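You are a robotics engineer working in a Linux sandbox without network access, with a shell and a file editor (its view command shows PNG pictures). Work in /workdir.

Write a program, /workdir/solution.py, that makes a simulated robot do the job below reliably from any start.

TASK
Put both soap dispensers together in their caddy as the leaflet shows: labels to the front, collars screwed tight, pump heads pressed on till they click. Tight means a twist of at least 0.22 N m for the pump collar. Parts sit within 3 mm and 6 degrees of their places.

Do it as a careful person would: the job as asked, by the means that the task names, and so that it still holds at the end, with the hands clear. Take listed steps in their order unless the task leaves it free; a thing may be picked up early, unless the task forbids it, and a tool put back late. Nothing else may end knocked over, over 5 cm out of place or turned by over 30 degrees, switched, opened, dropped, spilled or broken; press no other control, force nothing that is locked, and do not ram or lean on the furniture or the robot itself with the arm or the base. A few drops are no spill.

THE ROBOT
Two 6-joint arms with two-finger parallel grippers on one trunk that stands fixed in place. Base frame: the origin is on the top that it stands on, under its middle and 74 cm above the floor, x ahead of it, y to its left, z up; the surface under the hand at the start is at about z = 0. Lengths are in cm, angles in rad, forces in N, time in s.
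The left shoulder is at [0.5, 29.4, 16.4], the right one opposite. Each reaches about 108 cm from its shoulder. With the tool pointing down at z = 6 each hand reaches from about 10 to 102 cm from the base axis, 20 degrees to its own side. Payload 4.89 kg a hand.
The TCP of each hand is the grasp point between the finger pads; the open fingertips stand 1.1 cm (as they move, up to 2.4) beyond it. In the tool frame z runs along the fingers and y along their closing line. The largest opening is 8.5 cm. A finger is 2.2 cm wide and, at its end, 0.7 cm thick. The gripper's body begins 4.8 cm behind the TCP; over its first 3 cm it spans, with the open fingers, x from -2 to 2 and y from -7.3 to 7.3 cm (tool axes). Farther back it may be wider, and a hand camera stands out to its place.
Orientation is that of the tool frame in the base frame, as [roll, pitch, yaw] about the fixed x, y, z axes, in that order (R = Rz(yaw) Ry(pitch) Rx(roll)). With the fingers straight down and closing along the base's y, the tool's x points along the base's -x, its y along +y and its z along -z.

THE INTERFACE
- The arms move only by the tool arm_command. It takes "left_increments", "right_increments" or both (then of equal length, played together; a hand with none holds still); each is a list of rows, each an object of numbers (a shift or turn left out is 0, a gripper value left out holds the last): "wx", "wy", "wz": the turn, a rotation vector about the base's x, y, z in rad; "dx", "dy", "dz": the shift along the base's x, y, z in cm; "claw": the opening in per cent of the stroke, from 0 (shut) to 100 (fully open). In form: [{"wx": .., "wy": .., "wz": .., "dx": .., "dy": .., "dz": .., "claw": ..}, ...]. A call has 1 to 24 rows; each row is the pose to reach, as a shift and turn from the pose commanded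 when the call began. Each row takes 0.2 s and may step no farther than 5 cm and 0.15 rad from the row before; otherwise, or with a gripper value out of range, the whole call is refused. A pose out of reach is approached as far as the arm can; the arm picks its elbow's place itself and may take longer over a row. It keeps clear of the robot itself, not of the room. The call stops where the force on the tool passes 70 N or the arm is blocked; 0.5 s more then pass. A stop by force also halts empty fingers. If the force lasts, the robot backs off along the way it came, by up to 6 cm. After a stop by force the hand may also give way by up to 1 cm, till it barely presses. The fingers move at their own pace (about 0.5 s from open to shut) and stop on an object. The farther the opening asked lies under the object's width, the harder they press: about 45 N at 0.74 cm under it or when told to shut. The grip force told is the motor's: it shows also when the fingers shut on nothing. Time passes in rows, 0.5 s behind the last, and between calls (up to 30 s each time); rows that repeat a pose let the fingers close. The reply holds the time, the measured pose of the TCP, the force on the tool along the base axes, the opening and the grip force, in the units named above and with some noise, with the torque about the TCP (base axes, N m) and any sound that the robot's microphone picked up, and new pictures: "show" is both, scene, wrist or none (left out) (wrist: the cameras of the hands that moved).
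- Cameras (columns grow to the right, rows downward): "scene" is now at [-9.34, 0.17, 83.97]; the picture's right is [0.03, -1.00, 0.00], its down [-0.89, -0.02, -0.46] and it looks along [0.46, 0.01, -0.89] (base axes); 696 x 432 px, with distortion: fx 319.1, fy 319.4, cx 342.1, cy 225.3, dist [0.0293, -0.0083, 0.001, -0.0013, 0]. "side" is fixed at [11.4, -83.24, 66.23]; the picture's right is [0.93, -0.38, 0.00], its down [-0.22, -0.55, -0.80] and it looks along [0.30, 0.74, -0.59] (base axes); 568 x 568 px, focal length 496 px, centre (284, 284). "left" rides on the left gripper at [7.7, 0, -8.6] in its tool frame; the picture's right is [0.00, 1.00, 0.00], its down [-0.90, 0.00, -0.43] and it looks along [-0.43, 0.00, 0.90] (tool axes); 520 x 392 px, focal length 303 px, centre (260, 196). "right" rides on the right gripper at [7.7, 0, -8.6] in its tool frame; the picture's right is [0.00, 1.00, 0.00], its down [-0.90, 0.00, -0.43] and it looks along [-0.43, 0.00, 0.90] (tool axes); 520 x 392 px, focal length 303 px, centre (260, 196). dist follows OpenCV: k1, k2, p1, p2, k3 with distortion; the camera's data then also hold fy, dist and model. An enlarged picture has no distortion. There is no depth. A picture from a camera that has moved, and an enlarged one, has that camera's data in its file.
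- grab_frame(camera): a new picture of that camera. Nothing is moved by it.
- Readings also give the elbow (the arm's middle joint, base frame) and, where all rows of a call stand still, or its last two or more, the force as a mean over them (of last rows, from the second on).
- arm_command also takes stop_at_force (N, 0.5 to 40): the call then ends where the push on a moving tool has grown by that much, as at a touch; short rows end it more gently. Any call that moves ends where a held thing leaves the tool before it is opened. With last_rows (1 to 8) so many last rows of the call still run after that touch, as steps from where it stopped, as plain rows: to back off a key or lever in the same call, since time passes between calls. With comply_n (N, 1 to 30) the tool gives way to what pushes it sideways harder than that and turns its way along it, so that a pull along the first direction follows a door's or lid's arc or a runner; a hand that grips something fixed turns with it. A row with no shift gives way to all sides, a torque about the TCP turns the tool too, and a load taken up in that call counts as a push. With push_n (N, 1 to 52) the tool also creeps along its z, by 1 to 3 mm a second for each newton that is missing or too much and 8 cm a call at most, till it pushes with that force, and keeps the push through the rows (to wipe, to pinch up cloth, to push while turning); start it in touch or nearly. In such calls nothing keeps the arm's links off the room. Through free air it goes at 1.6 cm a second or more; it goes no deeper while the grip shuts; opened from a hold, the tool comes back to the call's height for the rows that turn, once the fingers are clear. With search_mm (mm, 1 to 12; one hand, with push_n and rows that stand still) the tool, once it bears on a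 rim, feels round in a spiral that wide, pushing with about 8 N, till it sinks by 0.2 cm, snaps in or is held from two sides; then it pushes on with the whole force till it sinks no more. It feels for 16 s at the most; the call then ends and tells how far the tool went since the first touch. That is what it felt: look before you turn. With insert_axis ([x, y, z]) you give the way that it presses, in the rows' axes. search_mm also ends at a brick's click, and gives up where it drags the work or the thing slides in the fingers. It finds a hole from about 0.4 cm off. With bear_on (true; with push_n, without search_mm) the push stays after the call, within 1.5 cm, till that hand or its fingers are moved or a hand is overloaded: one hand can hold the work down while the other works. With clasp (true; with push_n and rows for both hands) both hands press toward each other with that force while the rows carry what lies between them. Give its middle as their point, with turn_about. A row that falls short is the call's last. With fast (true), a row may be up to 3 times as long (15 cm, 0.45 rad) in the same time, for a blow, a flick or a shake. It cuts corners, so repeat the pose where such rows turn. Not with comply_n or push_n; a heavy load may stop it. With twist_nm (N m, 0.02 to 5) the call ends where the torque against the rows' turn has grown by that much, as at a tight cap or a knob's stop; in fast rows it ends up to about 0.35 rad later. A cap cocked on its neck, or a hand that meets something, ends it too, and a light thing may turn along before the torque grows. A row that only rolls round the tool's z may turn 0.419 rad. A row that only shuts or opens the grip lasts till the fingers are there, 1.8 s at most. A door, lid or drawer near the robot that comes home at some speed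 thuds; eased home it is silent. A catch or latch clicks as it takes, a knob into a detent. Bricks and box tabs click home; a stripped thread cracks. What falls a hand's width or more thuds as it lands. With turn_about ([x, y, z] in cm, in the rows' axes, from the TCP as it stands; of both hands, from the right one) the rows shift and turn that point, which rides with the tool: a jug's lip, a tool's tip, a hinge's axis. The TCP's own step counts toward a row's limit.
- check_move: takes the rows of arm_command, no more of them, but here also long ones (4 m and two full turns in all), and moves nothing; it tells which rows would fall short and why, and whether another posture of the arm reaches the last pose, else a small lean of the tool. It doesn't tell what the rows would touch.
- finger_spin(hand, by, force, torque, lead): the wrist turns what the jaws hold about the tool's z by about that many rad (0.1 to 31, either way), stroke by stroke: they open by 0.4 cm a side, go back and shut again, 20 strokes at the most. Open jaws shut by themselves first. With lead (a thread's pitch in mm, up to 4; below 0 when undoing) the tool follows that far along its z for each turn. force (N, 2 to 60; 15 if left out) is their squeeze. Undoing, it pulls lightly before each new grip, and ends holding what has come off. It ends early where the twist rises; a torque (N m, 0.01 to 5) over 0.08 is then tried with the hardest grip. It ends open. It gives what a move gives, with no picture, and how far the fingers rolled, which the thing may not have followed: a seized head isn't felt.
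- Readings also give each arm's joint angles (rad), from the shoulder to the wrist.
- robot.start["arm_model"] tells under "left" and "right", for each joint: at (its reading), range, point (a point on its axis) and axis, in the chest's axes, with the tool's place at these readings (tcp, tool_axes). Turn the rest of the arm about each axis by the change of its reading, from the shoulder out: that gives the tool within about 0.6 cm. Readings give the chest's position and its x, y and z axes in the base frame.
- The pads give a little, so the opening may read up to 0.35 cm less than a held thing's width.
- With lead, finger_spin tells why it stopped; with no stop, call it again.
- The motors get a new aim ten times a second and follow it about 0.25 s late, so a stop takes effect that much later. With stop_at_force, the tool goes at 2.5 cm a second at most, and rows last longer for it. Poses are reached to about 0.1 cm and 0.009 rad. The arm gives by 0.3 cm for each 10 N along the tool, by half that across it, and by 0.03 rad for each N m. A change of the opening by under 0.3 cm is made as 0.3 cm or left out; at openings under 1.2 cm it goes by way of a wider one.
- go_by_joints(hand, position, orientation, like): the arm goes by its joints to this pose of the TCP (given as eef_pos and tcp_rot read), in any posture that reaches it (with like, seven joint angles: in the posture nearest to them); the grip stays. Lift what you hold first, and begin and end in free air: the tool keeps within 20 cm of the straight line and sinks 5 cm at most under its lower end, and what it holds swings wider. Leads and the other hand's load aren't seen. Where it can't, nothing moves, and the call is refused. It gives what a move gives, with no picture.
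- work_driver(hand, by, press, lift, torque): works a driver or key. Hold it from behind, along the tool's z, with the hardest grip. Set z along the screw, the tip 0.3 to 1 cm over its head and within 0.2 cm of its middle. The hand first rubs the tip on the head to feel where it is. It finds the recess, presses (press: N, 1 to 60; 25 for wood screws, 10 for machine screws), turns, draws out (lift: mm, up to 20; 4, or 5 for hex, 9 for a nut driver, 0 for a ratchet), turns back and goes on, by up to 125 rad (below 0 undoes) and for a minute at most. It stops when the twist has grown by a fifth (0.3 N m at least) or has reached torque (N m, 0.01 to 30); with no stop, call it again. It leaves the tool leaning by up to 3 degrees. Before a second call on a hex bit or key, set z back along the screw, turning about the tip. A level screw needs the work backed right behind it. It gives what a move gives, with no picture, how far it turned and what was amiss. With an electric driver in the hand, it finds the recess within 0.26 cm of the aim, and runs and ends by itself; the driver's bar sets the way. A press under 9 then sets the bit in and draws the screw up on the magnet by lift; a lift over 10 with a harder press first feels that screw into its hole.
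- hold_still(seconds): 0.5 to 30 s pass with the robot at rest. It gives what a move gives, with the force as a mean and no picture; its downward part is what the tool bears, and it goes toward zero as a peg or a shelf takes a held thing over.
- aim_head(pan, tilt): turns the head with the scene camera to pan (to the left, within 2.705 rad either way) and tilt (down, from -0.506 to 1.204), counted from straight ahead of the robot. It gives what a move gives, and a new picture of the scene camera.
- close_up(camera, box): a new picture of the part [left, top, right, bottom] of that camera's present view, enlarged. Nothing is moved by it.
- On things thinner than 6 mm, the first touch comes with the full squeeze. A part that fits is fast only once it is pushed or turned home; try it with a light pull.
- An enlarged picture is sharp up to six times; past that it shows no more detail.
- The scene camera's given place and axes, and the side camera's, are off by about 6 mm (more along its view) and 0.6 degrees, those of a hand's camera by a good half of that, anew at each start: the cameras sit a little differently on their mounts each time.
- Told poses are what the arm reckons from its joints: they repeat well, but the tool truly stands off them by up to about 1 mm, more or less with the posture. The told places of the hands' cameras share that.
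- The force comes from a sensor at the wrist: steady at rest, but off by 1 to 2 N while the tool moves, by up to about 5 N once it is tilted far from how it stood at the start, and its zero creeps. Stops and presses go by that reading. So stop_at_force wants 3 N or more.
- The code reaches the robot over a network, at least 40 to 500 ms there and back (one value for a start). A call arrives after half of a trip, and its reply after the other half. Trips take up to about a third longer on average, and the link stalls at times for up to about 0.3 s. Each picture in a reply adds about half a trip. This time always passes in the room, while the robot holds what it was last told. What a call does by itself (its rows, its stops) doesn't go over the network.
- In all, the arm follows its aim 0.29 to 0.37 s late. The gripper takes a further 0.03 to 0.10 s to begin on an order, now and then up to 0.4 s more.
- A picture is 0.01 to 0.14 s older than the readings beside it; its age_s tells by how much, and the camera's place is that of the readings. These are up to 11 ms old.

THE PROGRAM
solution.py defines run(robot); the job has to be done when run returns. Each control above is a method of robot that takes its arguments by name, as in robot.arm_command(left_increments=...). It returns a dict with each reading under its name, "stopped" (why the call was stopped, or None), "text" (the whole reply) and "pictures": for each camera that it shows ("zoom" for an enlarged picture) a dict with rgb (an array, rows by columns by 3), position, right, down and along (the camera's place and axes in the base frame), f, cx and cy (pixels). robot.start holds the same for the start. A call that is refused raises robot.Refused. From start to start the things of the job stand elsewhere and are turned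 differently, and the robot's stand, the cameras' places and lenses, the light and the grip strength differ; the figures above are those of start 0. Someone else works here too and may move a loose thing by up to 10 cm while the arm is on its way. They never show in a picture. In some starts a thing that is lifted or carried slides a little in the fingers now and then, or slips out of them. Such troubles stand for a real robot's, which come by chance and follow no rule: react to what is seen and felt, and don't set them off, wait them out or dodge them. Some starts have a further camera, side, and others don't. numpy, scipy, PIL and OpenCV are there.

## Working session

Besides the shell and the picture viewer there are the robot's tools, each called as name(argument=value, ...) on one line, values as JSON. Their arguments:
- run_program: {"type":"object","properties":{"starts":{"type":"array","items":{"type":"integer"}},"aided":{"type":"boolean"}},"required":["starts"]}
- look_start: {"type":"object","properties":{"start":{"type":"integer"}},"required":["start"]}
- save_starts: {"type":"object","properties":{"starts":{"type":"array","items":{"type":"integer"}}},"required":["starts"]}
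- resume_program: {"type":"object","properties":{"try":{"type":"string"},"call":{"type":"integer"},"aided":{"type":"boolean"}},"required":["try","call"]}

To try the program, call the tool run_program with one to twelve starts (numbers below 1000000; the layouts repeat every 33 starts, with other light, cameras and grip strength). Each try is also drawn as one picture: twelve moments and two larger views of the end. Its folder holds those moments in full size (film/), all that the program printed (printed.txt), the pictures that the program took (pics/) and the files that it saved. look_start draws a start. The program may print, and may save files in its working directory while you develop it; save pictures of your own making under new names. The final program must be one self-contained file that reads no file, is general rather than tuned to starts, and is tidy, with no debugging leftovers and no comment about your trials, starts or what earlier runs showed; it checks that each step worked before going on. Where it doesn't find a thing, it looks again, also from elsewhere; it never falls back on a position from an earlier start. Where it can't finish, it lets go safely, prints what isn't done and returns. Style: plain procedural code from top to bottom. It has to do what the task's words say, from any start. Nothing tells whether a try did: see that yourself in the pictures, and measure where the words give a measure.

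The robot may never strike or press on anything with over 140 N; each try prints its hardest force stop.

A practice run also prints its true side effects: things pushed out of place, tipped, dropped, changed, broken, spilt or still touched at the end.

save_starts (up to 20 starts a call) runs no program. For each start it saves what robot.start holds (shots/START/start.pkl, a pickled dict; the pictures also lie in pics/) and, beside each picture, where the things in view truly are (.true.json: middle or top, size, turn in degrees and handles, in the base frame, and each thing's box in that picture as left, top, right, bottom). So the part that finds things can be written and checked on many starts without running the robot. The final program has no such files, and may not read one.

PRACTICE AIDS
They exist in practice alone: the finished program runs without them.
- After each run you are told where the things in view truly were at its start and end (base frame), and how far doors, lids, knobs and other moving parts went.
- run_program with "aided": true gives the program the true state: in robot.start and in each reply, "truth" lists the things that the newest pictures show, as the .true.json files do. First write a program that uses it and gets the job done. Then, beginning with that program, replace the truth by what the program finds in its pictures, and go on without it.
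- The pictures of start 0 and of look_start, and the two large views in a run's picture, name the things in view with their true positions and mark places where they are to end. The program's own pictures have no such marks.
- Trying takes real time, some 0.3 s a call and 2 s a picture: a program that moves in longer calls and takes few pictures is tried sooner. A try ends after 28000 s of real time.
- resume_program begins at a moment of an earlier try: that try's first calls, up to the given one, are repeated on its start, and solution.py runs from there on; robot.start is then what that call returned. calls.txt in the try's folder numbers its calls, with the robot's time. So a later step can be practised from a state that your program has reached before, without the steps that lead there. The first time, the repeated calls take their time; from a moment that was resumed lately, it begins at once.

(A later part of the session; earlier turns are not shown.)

run_program(starts=[100,101,102,103,104,105,106,107,108,109,110,111], aided=true)

```text
start 100: the program ran to its end; ended at 19 s after 20 calls; force stops 0; side effects: none; picture: runs/011_start100/film.png
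truly, at the start (base frame, cm): soap caddy middle [34.0, 10.0, 1.8], turned -90.0 degrees; hand soap bottle middle [19.6, 5.2, 5.7], turned -55.0 degrees; neck seal middle [43.2, 38.1, 0.9], turned 110.0 degrees; pump insert middle [43.5, -10.5, 8.1], turned -90.0 degrees; stem sleeve middle [20.1, -2.7, 0.6], turned 57.0 degrees; dish soap bottle middle [34.3, 25.9, 6.7], turned -7.0 degrees; neck seal middle [44.6, 14.6, 0.4], turned 87.0 degrees; pump insert middle [43.5, -19.5, 8.1], turned -90.0 degrees; stem sleeve middle [33.0, -2.4, 0.6], turned -60.0 degrees; pump collar middle [28.0, -7.0, 2.0], turned -90.0 degrees; pump head middle [34.6, -10.5, 2.1], turned -90.0 degrees; pump collar middle [26.8, -22.2, 2.0], turned -109.0 degrees; pump head middle [34.6, -19.5, 2.1], turned -90.0 degrees; leaflet middle [59.8, 8.0, 13.3], turned -93.0 degrees; pump board middle [36.0, -15.0, 5.7], turned -90.0 degrees; bottle board middle [32.4, 32.3, 0.7], turned -91.0 degrees
truly, at the end (base frame, cm): soap caddy middle [34.0, 10.0, 1.8], turned -90.0 degrees; hand soap bottle middle [19.6, 5.2, 5.7], turned -55.0 degrees; neck seal middle [43.2, 38.1, 0.9], turned 110.0 degrees; pump insert middle [43.5, -10.5, 8.1], turned -90.0 degrees; stem sleeve middle [20.1, -2.7, 0.6], turned 57.0 degrees; dish soap bottle middle [34.3, 25.9, 6.7], turned -7.0 degrees; neck seal middle [44.6, 14.6, 0.4], turned 87.0 degrees; pump insert middle [43.5, -19.5, 8.1], turned -90.0 degrees; stem sleeve middle [33.0, -2.4, 0.6], turned -60.0 degrees; pump collar middle [28.0, -7.0, 2.0], turned -90.0 degrees; pump head middle [34.6, -10.5, 2.1], turned -90.0 degrees; pump collar middle [26.8, -22.2, 2.0], turned -109.0 degrees; pump head middle [34.6, -19.5, 2.1], turned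 -90.0 degrees; napkin middle [37.2, -43.3, 2.7], its own corners [[41.1, -43.1, 0.6], [45.0, -49.4, 2.5], [28.7, -56.2, 0.7], [29.4, -31.4, 4.4]], 36% lying open; linen basket middle [37.0, -45.5, 3.3], turned -90.0 degrees; bottle board middle [32.4, 32.3, 0.7], turned -91.0 degrees
[array([0.05, 0.08, 0.02]), array([-0.05,  0.05, -0.08])]
left t 3.9 [43.28, 39.95, 34.92] [-3.138, -0.441, 3.14] F [0.7, -1.4, 1.1] T [0.24, 0.05, -0.14] gap 8.5 0.1 
right t 5.6 [43.27, -40.04, 34.91] [3.135, -0.441, -3.14] F [0.2, -0.4, 0.2] T [0.04, 0.01, -0.01] gap 8.5 0.0 
left t 6.7 [43.21, 44.1, 34.92] [-3.138, -0.45, 3.14] F [-0.2, -1.9, 1.0] T [0.3, -0.06, -0.18] gap 8.5 0.1 
[0.   0.   0.02]
left t 8.4 [43.29, 26.0, 34.9] [3.137, -0.441, 3.141] F [-0.3, 0.0, 1.1] T [0.06, -0.07, -0.07] gap 8.5 0.1 
[-0.04 -0.05  0.03]
left t 10.2 [43.25, 7.92, 34.96] [3.14, -0.447, -3.138] F [-0.3, -1.0, 1.5] T [0.18, -0.09, -0.13] gap 8.5 0.0 
[-0.    0.01  0.03]
right t 15.5 [43.22, -9.91, 34.97] [-3.135, -0.447, 3.14] F [0.4, -0.8, 0.0] T [0.09, 0.02, -0.04] gap 8.5 0.0 
[-0.05  0.01  0.01]
right t 17.4 [43.22, -28.1, 34.87] [3.131, -0.44, 3.142] F [0.6, -0.4, 0.6] T [0.03, 0.05, -0.01] gap 8.5 0.1 
[-0.01 -0.02 -0.03]

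start 101: the program ran to its end; ended at 29 s after 20 calls; force stops 0; side effects: none; picture: runs/011_start101/film.png
truly, at the start (base frame, cm): soap caddy middle [34.0, 10.0, 1.8], turned -90.0 degrees; hand soap bottle middle [40.4, 50.9, 6.1], turned 62.0 degrees; neck seal middle [20.1, 31.5, 0.4], turned 143.0 degrees; pump insert middle [43.5, -10.5, 8.1], turned -90.0 degrees; stem sleeve middle [24.6, 5.2, 0.6], turned -50.0 degrees; dish soap bottle middle [21.3, 19.1, 5.7], turned 124.0 degrees; neck seal middle [44.1, 6.8, 0.4], turned 46.0 degrees; pump insert middle [43.5, -19.5, 8.1], turned -90.0 degrees; stem sleeve middle [20.8, 3.8, 0.6], turned 32.0 degrees; pump collar middle [28.0, -7.0, 2.0], turned -90.0 degrees; pump head middle [34.6, -10.5, 2.1], turned -90.0 degrees; pump collar middle [29.3, -24.4, 2.0], turned 6.0 degrees; pump head middle [34.6, -19.5, 2.1], turned -90.0 degrees; leaflet middle [60.8, 7.6, 13.3], turned -81.0 degrees; pump board middle [36.0, -15.0, 5.7], turned -90.0 degrees; bottle board middle [34.6, 36.6, 0.7], turned -86.0 degrees
truly, at the end (base frame, cm): soap caddy middle [34.0, 10.0, 1.8], turned -90.0 degrees; hand soap bottle middle [40.4, 50.9, 6.1], turned 62.0 degrees; neck seal middle [20.1, 31.5, 0.4], turned 143.0 degrees; pump insert middle [43.5, -10.5, 8.1], turned -90.0 degrees; stem sleeve middle [24.6, 5.2, 0.6], turned -50.0 degrees; dish soap bottle middle [21.3, 19.1, 5.7], turned 124.0 degrees; neck seal middle [44.1, 6.8, 0.4], turned 46.0 degrees; pump insert middle [43.5, -19.5, 8.1], turned -90.0 degrees; stem sleeve middle [20.8, 3.8, 0.6], turned 32.0 degrees; pump collar middle [28.0, -7.0, 2.0], turned -90.0 degrees; pump head middle [34.6, -10.5, 2.1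], turned -90.0 degrees; pump collar middle [29.3, -24.4, 2.0], turned 6.0 degrees; pump head middle [34.6, -19.5, 2.1], turned -90.0 degrees; napkin middle [37.2, -43.3, 2.7], its own corners [[41.1, -43.1, 0.6], [45.0, -49.4, 2.5], [28.7, -56.2, 0.7], [29.4, -31.4, 4.4]], 36% lying open; linen basket middle [37.0, -45.5, 3.3], turned -90.0 degrees; bottle board middle [34.6, 36.6, 0.7], turned -86.0 degrees
[array([0.02, 0.01, 0.04]), array([ 0.  ,  0.  , -0.05])]
left t 5.5 [43.24, 40.03, 34.92] [-3.139, -0.442, 3.14] F [-1.4, 0.6, -0.1] T [-0.08, -0.17, 0.04] gap 8.51 0.1 
right t 7.8 [43.2, -39.97, 34.9] [3.138, -0.44, -3.14] F [-0.2, -0.2, 1.1] T [0.03, -0.04, -0.04] gap 8.51 0.0 
left t 9.3 [43.22, 44.01, 34.91] [3.136, -0.445, -3.138] F [-1.3, 0.4, 0.2] T [-0.06, -0.17, 0.03] gap 8.51 0.1 
[-0.03 -0.04 -0.  ]
left t 12.0 [43.26, 26.0, 34.91] [3.142, -0.449, 3.14] F [-1.9, 0.4, 0.4] T [-0.08, -0.24, 0.05] gap 8.51 0.1 
[0.01 0.   0.04]
left t 14.8 [43.24, 7.98, 34.95] [3.14, -0.44, -3.14] F [-1.4, 0.8, -0.3] T [-0.13, -0.15, 0.06] gap 8.51 0.0 
[ 0.06  0.05 -0.03]
right t 22.6 [43.24, -10.0, 34.86] [-3.133, -0.449, 3.138] F [-0.2, -1.2, 0.7] T [0.17, -0.03, -0.12] gap 8.51 0.0 
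[-0.01  0.01  0.01]
right t 25.4 [43.19, -27.99, 34.97] [3.138, -0.441, 3.14] F [-0.1, -0.4, 0.6] T [0.03, -0.02, -0.05] gap 8.51 0.0 
[ 0.04 -0.03  0.04]

start 102: the program ran to its end; ended at 25 s after 20 calls; force stops 0; side effects: none; picture: runs/011_start102/film.png
truly, at the start (base frame, cm): soap caddy middle [35.5, 14.4, 1.8], turned -102.0 degrees; hand soap bottle middle [19.9, 40.8, 5.7], turned -94.0 degrees; neck seal middle [23.3, 22.6, 0.4], turned 36.0 degrees; pump insert middle [42.5, -5.6, 8.1], turned -91.0 degrees; stem sleeve middle [24.2, 17.1, 0.6], turned -30.0 degrees; dish soap bottle middle [33.0, 32.6, 6.7], turned 76.0 degrees; neck seal middle [22.8, 7.6, 0.4], turned 170.0 degrees; pump insert middle [42.2, -14.6, 8.1], turned -91.0 degrees; stem sleeve middle [26.3, -25.5, 0.6], turned 177.0 degrees; pump collar middle [27.0, -1.7, 2.0], turned -91.0 degrees; pump head middle [33.6, -5.4, 2.1], turned -91.0 degrees; pump collar middle [26.7, -17.7, 2.0], turned -91.0 degrees; pump head middle [33.4, -14.4, 2.1], turned -91.0 degrees; leaflet middle [58.0, 13.6, 13.3], turned -91.0 degrees; pump board middle [34.8, -9.9, 5.7], turned -91.0 degrees; napkin middle [37.2, -38.3, 2.7], its own corners [[41.1, -38.1, 0.6], [45.0, -44.4, 2.5], [28.7, -51.2, 0.7], [29.4, -26.4, 4.4]], 36% lying open
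truly, at the end (base frame, cm): soap caddy middle [35.5, 14.4, 1.8], turned -102.0 degrees; hand soap bottle middle [19.9, 40.8, 5.7], turned -94.0 degrees; neck seal middle [23.3, 22.6, 0.4], turned 36.0 degrees; pump insert middle [42.5, -5.6, 8.1], turned -91.0 degrees; stem sleeve middle [24.2, 17.1, 0.6], turned -30.0 degrees; dish soap bottle middle [33.0, 32.6, 6.7], turned 76.0 degrees; neck seal middle [22.8, 7.6, 0.4], turned 170.0 degrees; pump insert middle [42.2, -14.6, 8.1], turned -91.0 degrees; stem sleeve middle [26.3, -25.5, 0.6], turned 177.0 degrees; pump collar middle [27.0, -1.7, 2.0], turned -91.0 degrees; pump head middle [33.6, -5.4, 2.1], turned -91.0 degrees; pump collar middle [26.7, -17.7, 2.0], turned -91.0 degrees; pump head middle [33.4, -14.4, 2.1], turned -91.0 degrees; napkin middle [37.2, -38.3, 2.7], its own corners [[41.1, -38.1, 0.6], [45.0, -44.4, 2.5], [28.7, -51.2, 0.7], [29.4, -26.4, 4.4]], 36% lying open; linen basket middle [37.0, -40.5, 3.3], turned -90.0 degrees; bottle board middle [33.1, 38.9, 0.7], turned -104.0 degrees
[array([ 0.03, -0.02,  0.03]), array([ 0.03,  0.  , -0.03])]
left t 4.5 [43.2, 40.03, 34.89] [-3.139, -0.442, 3.138] F [0.3, -0.2, -0.4] T [0.02, 0.09, 0.0] gap 8.52 0.1 
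right t 6.7 [43.3, -39.99, 35.02] [-3.141, -0.441, 3.142] F [0.6, 0.0, 0.3] T [0.02, 0.08, 0.05] gap 8.52 0.0 
left t 8.0 [43.24, 44.04, 34.97] [-3.14, -0.445, -3.136] F [0.3, -0.1, -1.1] T [0.03, 0.12, 0.0] gap 8.52 0.2 
[0.06 0.06 0.06]
left t 10.2 [43.24, 25.98, 34.86] [3.128, -0.442, -3.141] F [0.5, -0.2, -0.5] T [0.01, 0.11, -0.01] gap 8.52 0.0 
[-0.01  0.05  0.02]
left t 12.6 [43.29, 7.93, 34.91] [-3.133, -0.447, 3.135] F [0.6, -0.1, -0.8] T [0.0, 0.13, 0.0] gap 8.52 0.0 
[-0.02  0.01 -0.03]
right t 19.3 [43.21, -10.05, 34.97] [-3.134, -0.442, -3.142] F [-0.1, -0.5, 0.4] T [0.08, -0.05, -0.01] gap 8.52 0.0 
[-0.02  0.01 -0.01]
right t 21.8 [43.21, -28.06, 34.95] [3.127, -0.45, -3.138] F [0.1, -0.2, 0.9] T [0.03, -0.03, 0.03] gap 8.52 0.1 
[ 0.07 -0.01  0.01]

start 103: the program ran to its end; ended at 29 s after 20 calls; force stops 0; side effects: none; picture: runs/011_start103/film.png
truly, at the start (base frame, cm): soap caddy middle [34.5, -2.6, 1.8], turned -90.0 degrees; hand soap bottle middle [21.7, 28.4, 5.7], turned 178.0 degrees; neck seal middle [24.9, 15.1, 0.9], turned 147.0 degrees; pump insert middle [43.5, -20.5, 8.1], turned -90.0 degrees; stem sleeve middle [37.2, -15.0, 1.6], turned -20.0 degrees; dish soap bottle middle [38.5, 31.8, 6.7], turned -50.0 degrees; neck seal middle [39.2, 23.9, 1.4], turned -169.0 degrees; pump insert middle [43.5, -29.5, 8.1], turned -90.0 degrees; stem sleeve middle [45.3, -3.2, 0.6], turned 5.0 degrees; pump collar middle [26.9, -16.1, 2.0], turned 42.0 degrees; pump head middle [34.7, -20.5, 2.1], turned -90.0 degrees; pump collar middle [28.0, -33.0, 2.0], turned -90.0 degrees; pump head middle [34.7, -29.5, 2.1], turned -90.0 degrees; leaflet middle [59.4, -1.1, 13.3], turned -85.0 degrees; napkin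 middle [37.3, -53.3, 2.7], its own corners [[41.1, -53.1, 0.6], [45.0, -59.4, 2.5], [28.7, -66.2, 0.7], [29.4, -41.4, 4.4]], 36% lying open; pump board middle [36.0, -25.0, 5.7], turned -90.0 degrees
truly, at the end (base frame, cm): soap caddy middle [34.5, -2.6, 1.8], turned -90.0 degrees; hand soap bottle middle [21.7, 28.4, 5.7], turned 178.0 degrees; neck seal middle [24.9, 15.1, 0.9], turned 147.0 degrees; pump insert middle [43.5, -20.5, 8.1], turned -90.0 degrees; stem sleeve middle [37.2, -15.0, 1.6], turned -20.0 degrees; dish soap bottle middle [38.5, 31.8, 6.7], turned -50.0 degrees; neck seal middle [39.2, 23.9, 1.4], turned -169.0 degrees; pump insert middle [43.5, -29.5, 8.1], turned -90.0 degrees; stem sleeve middle [45.3, -3.2, 0.6], turned 5.0 degrees; pump collar middle [26.9, -16.1, 2.0], turned 42.0 degrees; pump head middle [34.7, -20.5, 2.1], turned -90.0 degrees; pump collar middle [28.0, -33.0, 2.0], turned -90.0 degrees; pump head middle [34.7, -29.5, 2.1], turned -90.0 degrees; napkin middle [37.3, -53.3, 2.7], its own corners [[41.1, -53.1, 0.6], [45.0, -59.4, 2.5], [28.7, -66.2, 0.7], [29.4, -41.4, 4.4]], 36% lying open; pump board middle [36.0, -25.0, 5.7], turned -90.0 degrees; linen basket middle [37.0, -55.5, 3.3], turned -90.0 degrees
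[array([-0.05,  0.01,  0.01]), array([-0.03, -0.02, -0.11])]
left t 5.6 [43.21, 39.97, 34.97] [-3.138, -0.442, -3.14] F [0.9, -1.1, 0.5] T [0.14, 0.08, -0.07] gap 8.53 0.0 
right t 7.5 [43.24, -39.99, 34.91] [-3.14, -0.442, -3.138] F [-1.1, 0.4, 0.4] T [-0.04, -0.15, 0.02] gap 8.53 0.0 
left t 9.0 [43.25, 44.07, 34.94] [-3.138, -0.443, -3.14] F [0.5, -1.4, -0.6] T [0.17, 0.1, -0.07] gap 8.53 0.2 
[-0.08 -0.01 -0.06]
left t 11.8 [43.24, 25.98, 34.94] [3.136, -0.444, 3.136] F [0.2, -1.0, -0.3] T [0.11, 0.07, -0.07] gap 8.53 0.1 
[-0.04  0.02 -0.01]
left t 14.6 [43.25, 7.97, 34.85] [3.141, -0.447, -3.136] F [1.4, -0.6, -0.5] T [0.07, 0.23, -0.04] gap 8.53 0.2 
[-0.    0.02 -0.  ]
right t 22.5 [43.26, -9.94, 34.9] [-3.133, -0.449, 3.136] F [-1.2, 0.4, -0.1] T [-0.02, -0.15, 0.02] gap 8.53 0.1 
[-0.02 -0.02 -0.05]
right t 25.3 [43.2, -28.09, 34.95] [3.135, -0.442, 3.138] F [-1.2, 0.7, -0.1] T [-0.08, -0.14, 0.02] gap 8.53 0.0 
[ 0.01  0.05 -0.02]

start 104: the program ran to its end; ended at 21 s after 20 calls; force stops 0; side effects: none; picture: runs/011_start104/film.png
truly, at the start (base frame, cm): soap caddy middle [32.9, 13.5, 1.8], turned -108.0 degrees; hand soap bottle middle [21.8, 58.2, 2.7], turned 91.0 degrees; neck seal middle [29.0, 40.5, 1.4], turned 88.0 degrees; pump insert middle [43.5, -5.5, 8.1], turned -90.0 degrees; stem sleeve middle [21.0, -18.5, 0.6], turned -82.0 degrees; dish soap bottle middle [19.6, 40.0, 6.1], turned 143.0 degrees; neck seal middle [42.8, 24.6, 0.4], turned -3.0 degrees; pump insert middle [43.5, -14.5, 8.1], turned -90.0 degrees; stem sleeve middle [19.4, 6.7, 0.6], turned 151.0 degrees; pump collar middle [28.0, -2.0, 2.0], turned -90.0 degrees; pump head middle [34.6, -5.5, 2.1], turned -90.0 degrees; pump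 collar middle [28.0, -18.0, 2.0], turned -90.0 degrees; pump head middle [34.6, -14.5, 2.1], turned -90.0 degrees; leaflet middle [57.8, 14.2, 13.3], turned -92.0 degrees; bottle board middle [32.8, 40.6, 0.7], turned -83.0 degrees; pump board middle [36.0, -10.0, 5.7], turned -90.0 degrees
truly, at the end (base frame, cm): soap caddy middle [32.9, 13.5, 1.8], turned -108.0 degrees; hand soap bottle middle [21.8, 58.2, 2.7], turned 91.0 degrees; neck seal middle [29.0, 40.5, 1.4], turned 88.0 degrees; pump insert middle [43.5, -5.5, 8.1], turned -90.0 degrees; stem sleeve middle [21.0, -18.5, 0.6], turned -82.0 degrees; dish soap bottle middle [19.6, 40.0, 6.1], turned 143.0 degrees; neck seal middle [42.8, 24.6, 0.4], turned -3.0 degrees; pump insert middle [43.5, -14.5, 8.1], turned -90.0 degrees; stem sleeve middle [19.4, 6.7, 0.6], turned 151.0 degrees; pump collar middle [28.0, -2.0, 2.0], turned -90.0 degrees; pump head middle [34.6, -5.5, 2.1], turned -90.0 degrees; pump collar middle [28.0, -18.0, 2.0], turned -90.0 degrees; pump head middle [34.6, -14.5, 2.1], turned -90.0 degrees; napkin middle [37.2, -38.3, 2.7], its own corners [[41.1, -38.1, 0.6], [45.0, -44.4, 2.5], [28.7, -51.2, 0.7], [29.4, -26.4, 4.4]], 36% lying open; linen basket middle [37.0, -40.5, 3.3], turned -90.0 degrees; bottle board middle [32.8, 40.6, 0.7], turned -83.0 degrees
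[array([ 0.  , -0.01,  0.02]), array([ 0.04,  0.02, -0.03])]
left t 4.0 [43.29, 40.03, 34.99] [-3.139, -0.438, -3.14] F [-0.2, 0.3, 0.6] T [-0.04, -0.1, 0.08] gap 8.5 0.1 
right t 5.9 [43.29, -39.93, 34.99] [3.138, -0.44, -3.138] F [0.5, -0.8, -0.1] T [0.09, 0.1, -0.02] gap 8.5 0.1 
left t 7.1 [43.21, 44.08, 34.89] [-3.141, -0.448, 3.136] F [-0.6, 0.6, 0.6] T [-0.09, -0.16, 0.1] gap 8.5 0.1 
[ 0.01 -0.05  0.05]
left t 8.9 [43.25, 25.92, 34.88] [3.131, -0.441, -3.138] F [-0.4, 0.8, 0.7] T [-0.13, -0.13, 0.08] gap 8.5 0.0 
[-0.03 -0.   -0.02]
left t 11.0 [43.24, 8.01, 34.94] [-3.135, -0.447, 3.138] F [-0.4, 0.6, 0.7] T [-0.1, -0.12, 0.1] gap 8.5 0.1 
[-0.02 -0.02 -0.06]
right t 16.7 [43.22, -9.98, 34.96] [-3.138, -0.45, -3.14] F [0.3, -1.4, 0.1] T [0.17, 0.04, -0.07] gap 8.5 0.0 
[ 0.03 -0.05  0.04]
right t 18.7 [43.23, -28.02, 34.91] [3.14, -0.443, 3.133] F [0.0, -0.3, -0.1] T [0.01, 0.05, 0.02] gap 8.5 0.0 
[0.01 0.01 0.02]

start 105: the program ran to its end; ended at 22 s after 20 calls; force stops 0; side effects: none; picture: runs/011_start105/film.png
truly, at the start (base frame, cm): soap caddy middle [35.1, 19.9, 1.8], turned -89.0 degrees; hand soap bottle middle [24.6, 15.8, 5.7], turned 69.0 degrees; neck seal middle [45.8, 52.2, 0.9], turned -143.0 degrees; pump insert middle [41.3, 0.9, 8.1], turned -89.0 degrees; stem sleeve middle [25.8, -8.4, 1.6], turned -72.0 degrees; dish soap bottle middle [36.9, 52.6, 6.7], turned 31.0 degrees; neck seal middle [18.4, 24.0, 0.4], turned -68.0 degrees; pump insert middle [41.5, -8.1, 8.1], turned -89.0 degrees; stem sleeve middle [37.7, 3.9, 1.6], turned -67.0 degrees; pump collar middle [25.7, 4.1, 2.0], turned -89.0 degrees; pump head middle [32.4, 0.7, 2.1], turned -89.0 degrees; pump collar middle [25.2,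 -12.9, 2.0], turned 171.0 degrees; pump head middle [32.6, -8.3, 2.1], turned -89.0 degrees; leaflet middle [57.3, 20.7, 13.3], turned -89.0 degrees; pump board middle [33.9, -3.8, 5.7], turned -89.0 degrees; bottle board middle [35.0, 44.0, 0.7], turned -90.0 degrees
truly, at the end (base frame, cm): soap caddy middle [35.1, 19.9, 1.8], turned -89.0 degrees; hand soap bottle middle [24.6, 15.8, 5.7], turned 69.0 degrees; neck seal middle [45.8, 52.2, 0.9], turned -143.0 degrees; pump insert middle [41.3, 0.9, 8.1], turned -89.0 degrees; stem sleeve middle [25.8, -8.4, 1.6], turned -72.0 degrees; dish soap bottle middle [36.9, 52.6, 6.7], turned 31.0 degrees; neck seal middle [18.4, 24.0, 0.4], turned -68.0 degrees; pump insert middle [41.5, -8.1, 8.1], turned -89.0 degrees; stem sleeve middle [37.7, 3.9, 1.6], turned -67.0 degrees; pump collar middle [25.7, 4.1, 2.0], turned -89.0 degrees; pump head middle [32.4, 0.7, 2.1], turned -89.0 degrees; pump collar middle [25.2, -12.9, 2.0], turned 171.0 degrees; pump head middle [32.6, -8.3, 2.1], turned -89.0 degrees; napkin middle [37.2, -33.3, 2.7], its own corners [[41.1, -33.1, 0.6], [45.0, -39.4, 2.5], [28.7, -46.2, 0.7], [29.4, -21.4, 4.4]], 36% lying open; linen basket middle [37.0, -35.5, 3.3], turned -90.0 degrees; bottle board middle [35.0, 44.0, 0.7], turned -90.0 degrees
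[array([ 0.03, -0.04,  0.05]), array([ 0.01, -0.01,  0.06])]
left t 4.0 [43.33, 40.05, 35.0] [-3.136, -0.445, 3.138] F [0.3, -1.0, -0.1] T [0.14, 0.02, -0.09] gap 8.53 0.1 
right t 6.6 [43.17, -40.05, 34.9] [3.138, -0.445, -3.14] F [-0.5, -0.9, -0.6] T [0.04, -0.05, -0.03] gap 8.53 0.0 
left t 7.8 [43.18, 44.02, 34.86] [3.138, -0.445, -3.14] F [0.0, -1.2, -0.5] T [0.17, 0.01, -0.1] gap 8.53 0.1 
[ 0.01  0.02 -0.03]
left t 9.6 [43.3, 25.93, 34.89] [3.131, -0.445, 3.14] F [0.4, -0.6, -1.1] T [0.07, 0.12, -0.04] gap 8.53 0.1 
[-0.01 -0.    0.01]
left t 11.8 [43.27, 8.05, 34.94] [-3.136, -0.442, -3.138] F [-0.6, -0.7, -0.4] T [0.1, -0.06, -0.07] gap 8.53 0.0 
[-0.02  0.    0.04]
right t 17.6 [43.28, -10.01, 34.94] [-3.136, -0.443, 3.141] F [0.1, -0.7, -0.1] T [0.03, -0.06, -0.03] gap 8.53 0.1 
[-0.02  0.05 -0.01]
right t 19.6 [43.24, -28.02, 34.92] [3.131, -0.445, 3.141] F [0.3, -0.7, -0.4] T [0.02, 0.02, -0.02] gap 8.53 0.1 
[-0.01 -0.02  0.02]

start 106: the program ran to its end; ended at 19 s after 20 calls; force stops 0; side effects: none; picture: runs/011_start106/film.png
truly, at the start (base frame, cm): soap caddy middle [36.3, 10.5, 1.8], turned -74.0 degrees; hand soap bottle middle [22.8, 16.1, 5.7], turned 125.0 degrees; neck seal middle [39.9, 36.3, 1.4], turned -15.0 degrees; pump insert middle [43.5, -10.5, 8.1], turned -90.0 degrees; stem sleeve middle [22.1, -7.1, 0.6], turned -106.0 degrees; dish soap bottle middle [42.9, 46.1, 5.7], turned 137.0 degrees; neck seal middle [20.2, 25.8, 0.4], turned 103.0 degrees; pump insert middle [43.5, -19.5, 8.1], turned -90.0 degrees; stem sleeve middle [23.0, 5.9, 0.6], turned -84.0 degrees; pump collar middle [28.0, -7.0, 2.0], turned -90.0 degrees; pump head middle [35.0, -11.6, 2.1], turned 98.0 degrees; pump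 collar middle [28.0, -23.0, 2.0], turned -90.0 degrees; pump head middle [34.6, -19.5, 2.1], turned -90.0 degrees; leaflet middle [58.1, 10.6, 13.3], turned -89.0 degrees; pump board middle [36.0, -15.0, 5.7], turned -90.0 degrees; bottle board middle [35.3, 32.6, 0.7], turned -92.0 degrees
truly, at the end (base frame, cm): soap caddy middle [36.3, 10.5, 1.8], turned -74.0 degrees; hand soap bottle middle [22.8, 16.1, 5.7], turned 125.0 degrees; neck seal middle [39.9, 36.3, 1.4], turned -15.0 degrees; pump insert middle [43.5, -10.5, 8.1], turned -90.0 degrees; stem sleeve middle [22.1, -7.1, 0.6], turned -106.0 degrees; dish soap bottle middle [42.9, 46.1, 5.7], turned 137.0 degrees; neck seal middle [20.2, 25.8, 0.4], turned 103.0 degrees; pump insert middle [43.5, -19.5, 8.1], turned -90.0 degrees; stem sleeve middle [23.0, 5.9, 0.6], turned -84.0 degrees; pump collar middle [28.0, -7.0, 2.0], turned -90.0 degrees; pump head middle [35.0, -11.6, 2.1], turned 98.0 degrees; pump collar middle [28.0, -23.0, 2.0], turned -90.0 degrees; pump head middle [34.6, -19.5, 2.1], turned -90.0 degrees; napkin middle [37.2, -43.3, 2.7], its own corners [[41.1, -43.1, 0.6], [45.0, -49.4, 2.5], [28.7, -56.2, 0.7], [29.4, -31.4, 4.4]], 36% lying open; linen basket middle [37.0, -45.5, 3.3], turned -90.0 degrees; bottle board middle [35.3, 32.6, 0.7], turned -92.0 degrees
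[array([ 0.02,  0.01, -0.01]), array([ 0.06, -0.07,  0.04])]
left t 4.1 [43.31, 39.99, 34.93] [-3.14, -0.438, -3.141] F [0.8, -0.3, -0.3] T [0.04, 0.1, -0.04] gap 8.52 0.0 
right t 6.2 [43.21, -39.99, 34.96] [3.138, -0.443, 3.138] F [-0.2, 0.8, 1.0] T [-0.08, -0.07, 0.05] gap 8.52 0.0 
left t 7.3 [43.21, 44.07, 34.92] [-3.136, -0.452, 3.14] F [0.3, -0.7, -0.4] T [0.08, 0.02, -0.06] gap 8.52 0.1 
[ 0.03  0.04 -0.02]
left t 8.9 [43.23, 25.97, 34.93] [3.134, -0.442, -3.142] F [0.3, -0.5, -0.7] T [0.04, 0.07, -0.03] gap 8.52 0.0 
[-0.04  0.02 -0.01]
left t 10.7 [43.25, 7.95, 34.94] [3.142, -0.447, -3.14] F [0.4, -0.7, -0.5] T [0.07, 0.07, -0.05] gap 8.52 0.0 
[0.07 0.06 0.01]
right t 15.9 [43.29, -9.99, 34.9] [-3.136, -0.445, -3.135] F [-0.7, 0.7, 0.4] T [-0.06, -0.11, 0.04] gap 8.52 0.1 
[-0.01 -0.03 -0.04]
right t 17.7 [43.15, -28.11, 34.97] [3.138, -0.443, 3.137] F [-0.3, 1.1, 1.2] T [-0.12, -0.11, 0.08] gap 8.52 0.1 
[ 0.06  0.03 -0.04]

start 107: the program ran to its end; ended at 21 s after 20 calls; force stops 0; side effects: none; picture: runs/011_start107/film.png
truly, at the start (base frame, cm): soap caddy middle [35.6, 9.3, 1.8], turned -72.0 degrees; hand soap bottle middle [15.2, 27.6, 2.7], turned -91.0 degrees; neck seal middle [16.9, 13.9, 0.4], turned -179.0 degrees; pump insert middle [43.5, -10.5, 8.1], turned -90.0 degrees; stem sleeve middle [50.7, -14.3, 0.6], turned -161.0 degrees; dish soap bottle middle [20.6, 43.0, 5.7], turned -73.0 degrees; neck seal middle [24.8, 3.1, 0.4], turned 137.0 degrees; pump insert middle [43.5, -19.5, 8.1], turned -90.0 degrees; stem sleeve middle [39.5, -9.0, 1.6], turned 179.0 degrees; pump collar middle [28.0, -7.0, 2.0], turned -90.0 degrees; pump head middle [34.6, -10.5, 2.1], turned -90.0 degrees; pump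 collar middle [28.0, -23.0, 2.0], turned -90.0 degrees; pump head middle [34.6, -19.5, 2.1], turned -90.0 degrees; leaflet middle [57.0, 10.0, 13.3], turned -90.0 degrees; pump board middle [36.0, -15.0, 5.7], turned -90.0 degrees; napkin middle [37.2, -43.3, 2.7], its own corners [[41.1, -43.1, 0.6], [45.0, -49.4, 2.5], [28.7, -56.2, 0.7], [29.4, -31.4, 4.4]], 36% lying open
truly, at the end (base frame, cm): soap caddy middle [35.6, 9.3, 1.8], turned -72.0 degrees; hand soap bottle middle [15.2, 27.6, 2.7], turned -91.0 degrees; neck seal middle [16.9, 13.9, 0.4], turned -179.0 degrees; pump insert middle [43.5, -10.5, 8.1], turned -90.0 degrees; stem sleeve middle [50.7, -14.3, 0.6], turned -161.0 degrees; dish soap bottle middle [20.6, 43.0, 5.7], turned -73.0 degrees; neck seal middle [24.8, 3.1, 0.4], turned 137.0 degrees; pump insert middle [43.5, -19.5, 8.1], turned -90.0 degrees; stem sleeve middle [39.5, -9.0, 1.6], turned 179.0 degrees; pump collar middle [28.0, -7.0, 2.0], turned -90.0 degrees; pump head middle [34.6, -10.5, 2.1], turned -90.0 degrees; pump collar middle [28.0, -23.0, 2.0], turned -90.0 degrees; pump head middle [34.6, -19.5, 2.1], turned -90.0 degrees; napkin middle [37.2, -43.3, 2.7], its own corners [[41.1, -43.1, 0.6], [45.0, -49.4, 2.5], [28.7, -56.2, 0.7], [29.4, -31.4, 4.4]], 36% lying open; linen basket middle [37.0, -45.5, 3.3], turned -90.0 degrees; bottle board middle [33.6, 32.4, 0.7], turned -93.0 degrees
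[array([ 0.02, -0.04,  0.01]), array([-0.06,  0.06,  0.03])]
left t 4.4 [43.26, 40.06, 34.93] [-3.142, -0.44, -3.141] F [0.5, 0.6, 1.6] T [-0.05, -0.02, 0.02] gap 8.52 0.0 
right t 6.2 [43.22, -40.0, 34.97] [3.14, -0.44, -3.142] F [0.5, 0.8, 0.4] T [-0.13, 0.07, 0.06] gap 8.52 0.1 
left t 7.4 [43.14, 44.01, 34.93] [3.141, -0.443, 3.141] F [0.1, 0.2, 1.0] T [0.03, -0.04, 0.01] gap 8.52 0.1 
[-0.04 -0.02 -0.01]
left t 9.3 [43.27, 26.0, 34.92] [-3.141, -0.45, -3.14] F [0.3, 1.1, 1.3] T [-0.11, -0.04, 0.03] gap 8.52 0.1 
[0.04 0.03 0.07]
left t 11.3 [43.33, 7.93, 34.94] [3.138, -0.442, -3.14] F [0.2, 1.0, 0.9] T [-0.11, -0.03, 0.03] gap 8.52 0.1 
[-0.04  0.    0.01]
right t 17.1 [43.28, -9.98, 34.88] [-3.141, -0.447, 3.138] F [0.9, 1.0, 0.8] T [-0.13, 0.08, 0.08] gap 8.52 0.1 
[ 0.04 -0.05 -0.02]
right t 19.1 [43.23, -28.07, 34.94] [3.138, -0.445, -3.14] F [-0.2, 0.7, 0.0] T [-0.12, -0.02, 0.05] gap 8.52 0.0 
[-0.01 -0.   -0.  ]

start 108: the program ran to its end; ended at 23 s after 20 calls; force stops 0; side effects: none; picture: runs/011_start108/film.png
truly, at the start (base frame, cm): soap caddy middle [33.4, 0.4, 1.8], turned -83.0 degrees; hand soap bottle middle [22.7, 41.9, 2.7], turned 16.0 degrees; neck seal middle [20.7, 20.2, 0.4], turned -2.0 degrees; pump insert middle [43.5, -20.5, 8.1], turned -90.0 degrees; stem sleeve middle [22.2, -15.8, 0.6], turned -17.0 degrees; dish soap bottle middle [34.8, 20.1, 6.7], turned 9.0 degrees; neck seal middle [54.0, 26.4, 0.4], turned 83.0 degrees; pump insert middle [43.5, -29.5, 8.1], turned -90.0 degrees; stem sleeve middle [21.9, -5.1, 0.6], turned 57.0 degrees; pump collar middle [29.5, -15.8, 2.0], turned -14.0 degrees; pump head middle [34.6, -20.5, 2.1], turned -90.0 degrees; pump collar middle [28.0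, -33.0, 2.0], turned -90.0 degrees; pump head middle [34.6, -29.5, 2.1], turned -90.0 degrees; leaflet middle [59.4, 0.5, 13.3], turned -87.0 degrees; bottle board middle [35.0, 24.0, 0.7], turned -90.0 degrees; napkin middle [37.2, -53.3, 2.7], its own corners [[41.1, -53.1, 0.6], [45.0, -59.4, 2.5], [28.7, -66.2, 0.7], [29.4, -41.4, 4.4]], 36% lying open
truly, at the end (base frame, cm): soap caddy middle [33.4, 0.4, 1.8], turned -83.0 degrees; hand soap bottle middle [22.7, 41.9, 2.7], turned 16.0 degrees; neck seal middle [20.7, 20.2, 0.4], turned -2.0 degrees; pump insert middle [43.5, -20.5, 8.1], turned -90.0 degrees; stem sleeve middle [22.2, -15.8, 0.6], turned -17.0 degrees; dish soap bottle middle [34.8, 20.1, 6.7], turned 9.0 degrees; neck seal middle [54.0, 26.4, 0.4], turned 83.0 degrees; pump insert middle [43.5, -29.5, 8.1], turned -90.0 degrees; stem sleeve middle [21.9, -5.1, 0.6], turned 57.0 degrees; pump collar middle [29.5, -15.8, 2.0], turned -14.0 degrees; pump head middle [34.6, -20.5, 2.1], turned -90.0 degrees; pump collar middle [28.0, -33.0, 2.0], turned -90.0 degrees; pump head middle [34.6, -29.5, 2.1], turned -90.0 degrees; napkin middle [37.2, -53.3, 2.7], its own corners [[41.1, -53.1, 0.6], [45.0, -59.4, 2.5], [28.7, -66.2, 0.7], [29.4, -41.4, 4.4]], 36% lying open; pump board middle [36.0, -25.0, 5.7], turned -90.0 degrees; linen basket middle [37.0, -55.5, 3.3], turned -90.0 degrees
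[array([0.  , 0.  , 0.03]), array([ 0.03, -0.01,  0.02])]
left t 4.9 [43.2, 40.09, 34.93] [-3.14, -0.443, -3.141] F [-0.3, -0.2, -0.2] T [0.09, -0.03, 0.01] gap 8.53 0.1 
right t 6.7 [43.19, -40.05, 34.92] [-3.141, -0.436, -3.14] F [0.8, 0.3, -0.8] T [-0.04, 0.16, -0.01] gap 8.53 0.1 
left t 8.0 [43.24, 44.07, 34.92] [-3.138, -0.443, 3.141] F [-0.5, -0.3, 0.1] T [0.1, -0.11, 0.0] gap 8.53 0.1 
[ 0.01 -0.    0.04]
left t 9.9 [43.26, 25.95, 34.94] [3.138, -0.445, 3.142] F [-0.4, 0.3, -0.5] T [0.01, -0.04, 0.05] gap 8.53 0.0 
[-0.    0.04  0.07]
left t 12.0 [43.19, 7.98, 34.92] [3.135, -0.445, -3.142] F [-0.6, 0.3, -0.4] T [0.02, -0.07, 0.05] gap 8.53 0.2 
[-0.02 -0.03  0.04]
right t 18.1 [43.23, -9.99, 34.87] [-3.136, -0.441, 3.14] F [0.6, -0.5, -0.9] T [0.07, 0.12, -0.04] gap 8.53 0.1 
[ 0.02  0.03 -0.02]
right t 20.2 [43.22, -28.01, 34.97] [3.138, -0.443, 3.142] F [0.1, 0.4, -0.8] T [-0.07, 0.06, 0.01] gap 8.53 0.0 
[-0.02  0.01 -0.  ]

start 109: the program ran to its end; ended at 27 s after 20 calls; force stops 0; side effects: none; picture: runs/011_start109/film.png
truly, at the start (base frame, cm): soap caddy middle [28.5, -4.4, 1.8], turned -79.0 degrees; hand soap bottle middle [15.4, 17.7, 5.7], turned -144.0 degrees; neck seal middle [29.1, 22.4, 1.4], turned -69.0 degrees; pump insert middle [38.5, -25.5, 8.1], turned -90.0 degrees; stem sleeve middle [39.5, -15.0, 0.6], turned 7.0 degrees; dish soap bottle middle [32.2, 14.3, 6.7], turned -120.0 degrees; neck seal middle [26.0, 37.9, 0.4], turned -98.0 degrees; pump insert middle [38.5, -34.5, 8.1], turned -90.0 degrees; stem sleeve middle [15.8, -13.2, 0.6], turned 83.0 degrees; pump collar middle [22.3, -20.5, 2.0], turned -100.0 degrees; pump head middle [29.7, -25.5, 2.1], turned -90.0 degrees; pump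 collar middle [23.0, -38.0, 2.0], turned -90.0 degrees; pump head middle [29.7, -34.5, 2.1], turned -90.0 degrees; leaflet middle [53.7, -7.4, 13.3], turned -92.0 degrees; napkin middle [32.3, -58.3, 2.7], its own corners [[36.1, -58.1, 0.6], [40.0, -64.4, 2.5], [23.7, -71.2, 0.7], [24.4, -46.4, 4.4]], 36% lying open; pump board middle [31.0, -30.0, 5.7], turned -90.0 degrees
truly, at the end (base frame, cm): soap caddy middle [28.5, -4.4, 1.8], turned -79.0 degrees; hand soap bottle middle [15.4, 17.7, 5.7], turned -144.0 degrees; neck seal middle [29.1, 22.4, 1.4], turned -69.0 degrees; pump insert middle [38.5, -25.5, 8.1], turned -90.0 degrees; stem sleeve middle [39.5, -15.0, 0.6], turned 7.0 degrees; dish soap bottle middle [32.2, 14.3, 6.7], turned -120.0 degrees; neck seal middle [26.0, 37.9, 0.4], turned -98.0 degrees; pump insert middle [38.5, -34.5, 8.1], turned -90.0 degrees; stem sleeve middle [15.8, -13.2, 0.6], turned 83.0 degrees; pump collar middle [22.3, -20.5, 2.0], turned -100.0 degrees; pump head middle [29.7, -25.5, 2.1], turned -90.0 degrees; pump collar middle [23.0, -38.0, 2.0], turned -90.0 degrees; pump head middle [29.7, -34.5, 2.1], turned -90.0 degrees; pump board middle [31.0, -30.0, 5.7], turned -90.0 degrees; napkin middle [32.3, -58.3, 2.7], its own corners [[36.1, -58.1, 0.6], [40.0, -64.4, 2.5], [23.7, -71.2, 0.7], [24.4, -46.4, 4.4]], 36% lying open; linen basket middle [32.0, -60.5, 3.3], turned -90.0 degrees
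[array([-0.02, -0.01,  0.02]), array([-0.07,  0.03, -0.04])]
left t 5.8 [43.24, 40.07, 34.9] [3.14, -0.441, 3.14] F [0.4, -0.6, -0.3] T [0.08, 0.07, -0.07] gap 8.51 0.1 
right t 7.8 [43.25, -40.1, 34.96] [-3.14, -0.445, 3.138] F [1.5, -0.4, 0.4] T [0.02, 0.15, 0.03] gap 8.51 0.1 
left t 9.2 [43.31, 43.99, 34.9] [-3.142, -0.443, 3.14] F [0.0, -0.5, 0.8] T [0.05, -0.03, -0.05] gap 8.51 0.0 
[-0.07  0.01 -0.03]
left t 11.5 [43.19, 25.98, 35.0] [3.14, -0.447, -3.138] F [-0.2, -0.2, 0.8] T [0.01, -0.06, -0.04] gap 8.51 0.0 
[-0.03  0.01 -0.04]
left t 14.0 [43.23, 7.92, 34.88] [3.14, -0.448, 3.142] F [-0.2, -0.7, 0.8] T [0.07, -0.04, -0.06] gap 8.51 0.1 
[-0.01 -0.01  0.02]
right t 21.0 [43.25, -9.93, 34.89] [-3.136, -0.44, -3.136] F [1.6, -0.5, -0.2] T [0.02, 0.18, 0.02] gap 8.51 0.1 
[-0.02  0.01 -0.03]
right t 23.5 [43.16, -28.1, 35.0] [3.135, -0.448, 3.138] F [1.5, 0.0, 0.1] T [-0.04, 0.16, 0.03] gap 8.51 0.1 
[-0.02  0.04 -0.04]

start 110: the program ran to its end; ended at 23 s after 20 calls; force stops 0; side effects: none; picture: runs/011_start110/film.png
truly, at the start (base frame, cm): soap caddy middle [32.4, 18.2, 1.8], turned -88.0 degrees; hand soap bottle middle [32.4, 32.2, 6.4], turned 44.0 degrees; neck seal middle [21.4, 32.8, 0.4], turned -36.0 degrees; pump insert middle [42.4, -0.4, 8.1], turned -89.0 degrees; stem sleeve middle [24.4, 19.1, 0.6], turned -3.0 degrees; dish soap bottle middle [20.4, 45.0, 5.7], turned -12.0 degrees; neck seal middle [38.0, 62.3, 0.4], turned 167.0 degrees; pump insert middle [42.6, -9.4, 8.1], turned -89.0 degrees; stem sleeve middle [19.1, 17.0, 0.6], turned -111.0 degrees; pump collar middle [25.5, 0.9, 2.0], turned -3.0 degrees; pump head middle [34.9, -0.7, 2.1], turned -22.0 degrees; pump collar middle [27.2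, -13.2, 2.0], turned -89.0 degrees; pump head middle [33.8, -9.5, 2.1], turned -89.0 degrees; leaflet middle [60.7, 20.1, 13.3], turned -100.0 degrees; pump board middle [35.0, -5.0, 5.7], turned -89.0 degrees; bottle board middle [35.0, 44.0, 0.7], turned -90.0 degrees
truly, at the end (base frame, cm): soap caddy middle [32.4, 18.2, 1.8], turned -88.0 degrees; hand soap bottle middle [32.4, 32.2, 6.4], turned 44.0 degrees; neck seal middle [21.4, 32.8, 0.4], turned -36.0 degrees; pump insert middle [42.4, -0.4, 8.1], turned -89.0 degrees; stem sleeve middle [24.4, 19.1, 0.6], turned -3.0 degrees; dish soap bottle middle [20.4, 45.0, 5.7], turned -12.0 degrees; neck seal middle [38.0, 62.3, 0.4], turned 167.0 degrees; pump insert middle [42.6, -9.4, 8.1], turned -89.0 degrees; stem sleeve middle [19.1, 17.0, 0.6], turned -111.0 degrees; pump collar middle [25.5, 0.9, 2.0], turned -3.0 degrees; pump head middle [34.9, -0.7, 2.1], turned -22.0 degrees; pump collar middle [27.2, -13.2, 2.0], turned -89.0 degrees; pump head middle [33.8, -9.5, 2.1], turned -89.0 degrees; napkin middle [37.2, -33.3, 2.7], its own corners [[41.1, -33.1, 0.6], [45.0, -39.4, 2.5], [28.7, -46.2, 0.7], [29.4, -21.4, 4.4]], 36% lying open; linen basket middle [37.0, -35.5, 3.3], turned -90.0 degrees; bottle board middle [35.0, 44.0, 0.7], turned -90.0 degrees
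[array([ 0.01, -0.03,  0.07]), array([ 0.01,  0.  , -0.02])]
left t 4.5 [43.23, 40.01, 34.98] [3.14, -0.44, -3.14] F [-0.3, 0.9, 0.7] T [-0.07, -0.09, 0.07] gap 8.53 0.1 
right t 7.8 [43.22, -40.02, 34.92] [-3.141, -0.441, -3.142] F [0.0, 0.0, -0.1] T [0.0, 0.03, 0.02] gap 8.53 0.1 
left t 9.0 [43.24, 43.99, 34.96] [3.14, -0.447, 3.138] F [-0.1, 0.0, 0.8] T [0.04, -0.09, 0.02] gap 8.53 0.1 
[-0.02  0.02 -0.01]
left t 10.8 [43.22, 25.98, 34.86] [3.135, -0.445, -3.141] F [-0.3, 0.7, 0.9] T [-0.06, -0.11, 0.08] gap 8.53 0.1 
[-0.01  0.02  0.01]
left t 12.9 [43.26, 7.99, 34.92] [-3.138, -0.443, -3.141] F [-0.2, 1.1, 0.8] T [-0.12, -0.1, 0.1] gap 8.53 0.1 
[-0.01  0.06  0.04]
right t 18.6 [43.19, -9.98, 34.99] [3.14, -0.445, -3.14] F [0.3, -0.6, -0.8] T [0.06, 0.08, -0.02] gap 8.53 0.1 
[-0.04  0.01 -0.03]
right t 20.7 [43.23, -28.04, 34.87] [3.138, -0.443, 3.14] F [-0.1, 0.0, -0.8] T [-0.02, 0.06, 0.03] gap 8.53 0.0 
[-0.01 -0.   -0.02]

start 111: the program ran to its end; ended at 27 s after 20 calls; force stops 0; side effects: none; picture: runs/011_start111/film.png
truly, at the start (base frame, cm): soap caddy middle [33.9, 7.2, 1.8], turned -92.0 degrees; hand soap bottle middle [41.1, 39.2, 6.7], turned 3.0 degrees; neck seal middle [10.8, 25.2, 0.4], turned 116.0 degrees; pump insert middle [43.5, -10.5, 8.1], turned -90.0 degrees; stem sleeve middle [15.9, -6.5, 0.6], turned 48.0 degrees; dish soap bottle middle [19.3, 21.8, 5.7], turned -94.0 degrees; neck seal middle [39.8, 26.4, 1.4], turned -141.0 degrees; pump insert middle [43.5, -19.5, 8.1], turned -90.0 degrees; stem sleeve middle [26.0, 6.8, 0.6], turned 18.0 degrees; pump collar middle [28.0, -7.0, 2.0], turned -90.0 degrees; pump head middle [34.6, -10.5, 2.1], turned -90.0 degrees; pump collar middle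 [28.0, -23.0, 2.0], turned -90.0 degrees; pump head middle [34.6, -19.5, 2.1], turned -90.0 degrees; leaflet middle [59.8, 10.1, 13.3], turned -90.0 degrees; pump board middle [36.0, -15.0, 5.7], turned -90.0 degrees; bottle board middle [35.0, 34.0, 0.7], turned -90.0 degrees
truly, at the end (base frame, cm): soap caddy middle [33.9, 7.2, 1.8], turned -92.0 degrees; hand soap bottle middle [41.1, 39.2, 6.7], turned 3.0 degrees; neck seal middle [10.8, 25.2, 0.4], turned 116.0 degrees; pump insert middle [43.5, -10.5, 8.1], turned -90.0 degrees; stem sleeve middle [15.9, -6.5, 0.6], turned 48.0 degrees; dish soap bottle middle [19.3, 21.8, 5.7], turned -94.0 degrees; neck seal middle [39.8, 26.4, 1.4], turned -141.0 degrees; pump insert middle [43.5, -19.5, 8.1], turned -90.0 degrees; stem sleeve middle [26.0, 6.8, 0.6], turned 18.0 degrees; pump collar middle [28.0, -7.0, 2.0], turned -90.0 degrees; pump head middle [34.6, -10.5, 2.1], turned -90.0 degrees; pump collar middle [28.0, -23.0, 2.0], turned -90.0 degrees; pump head middle [34.6, -19.5, 2.1], turned -90.0 degrees; napkin middle [37.2, -43.3, 2.7], its own corners [[41.1, -43.1, 0.6], [45.0, -49.4, 2.5], [28.7, -56.2, 0.7], [29.4, -31.4, 4.4]], 36% lying open; linen basket middle [37.0, -45.5, 3.3], turned -90.0 degrees; bottle board middle [35.0, 34.0, 0.7], turned -90.0 degrees
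[array([0.01, 0.01, 0.01]), array([ 0.07, -0.  ,  0.04])]
left t 4.6 [43.29, 40.01, 34.98] [3.14, -0.442, -3.14] F [0.6, -0.3, 0.3] T [0.06, 0.04, -0.04] gap 8.51 0.1 
right t 7.0 [43.26, -40.0, 34.98] [-3.139, -0.445, -3.142] F [0.9, 0.0, 1.2] T [0.01, 0.07, 0.02] gap 8.51 0.1 
left t 8.3 [43.21, 44.06, 34.93] [-3.138, -0.445, -3.14] F [1.0, -0.2, 0.2] T [0.04, 0.12, -0.02] gap 8.51 0.0 
[0.05 0.   0.03]
left t 10.7 [43.27, 25.95, 34.93] [3.133, -0.438, 3.136] F [0.7, -0.2, 0.4] T [0.02, 0.06, -0.01] gap 8.51 0.1 
[-0.01 -0.03 -0.01]
left t 13.4 [43.2, 7.98, 34.93] [3.14, -0.447, -3.137] F [0.8, -0.6, -0.2] T [0.1, 0.1, -0.05] gap 8.51 0.1 
[ 0.02 -0.02  0.02]
right t 20.5 [43.23, -10.0, 34.94] [-3.136, -0.442, -3.14] F [0.6, -0.2, 0.5] T [0.04, 0.04, 0.01] gap 8.51 0.0 
[ 0.03 -0.03 -0.01]
right t 23.2 [43.24, -28.03, 34.9] [3.14, -0.452, 3.14] F [0.8, 0.5, 1.0] T [-0.05, 0.05, 0.04] gap 8.51 0.0 
[ 0.03 -0.03 -0.03]
```

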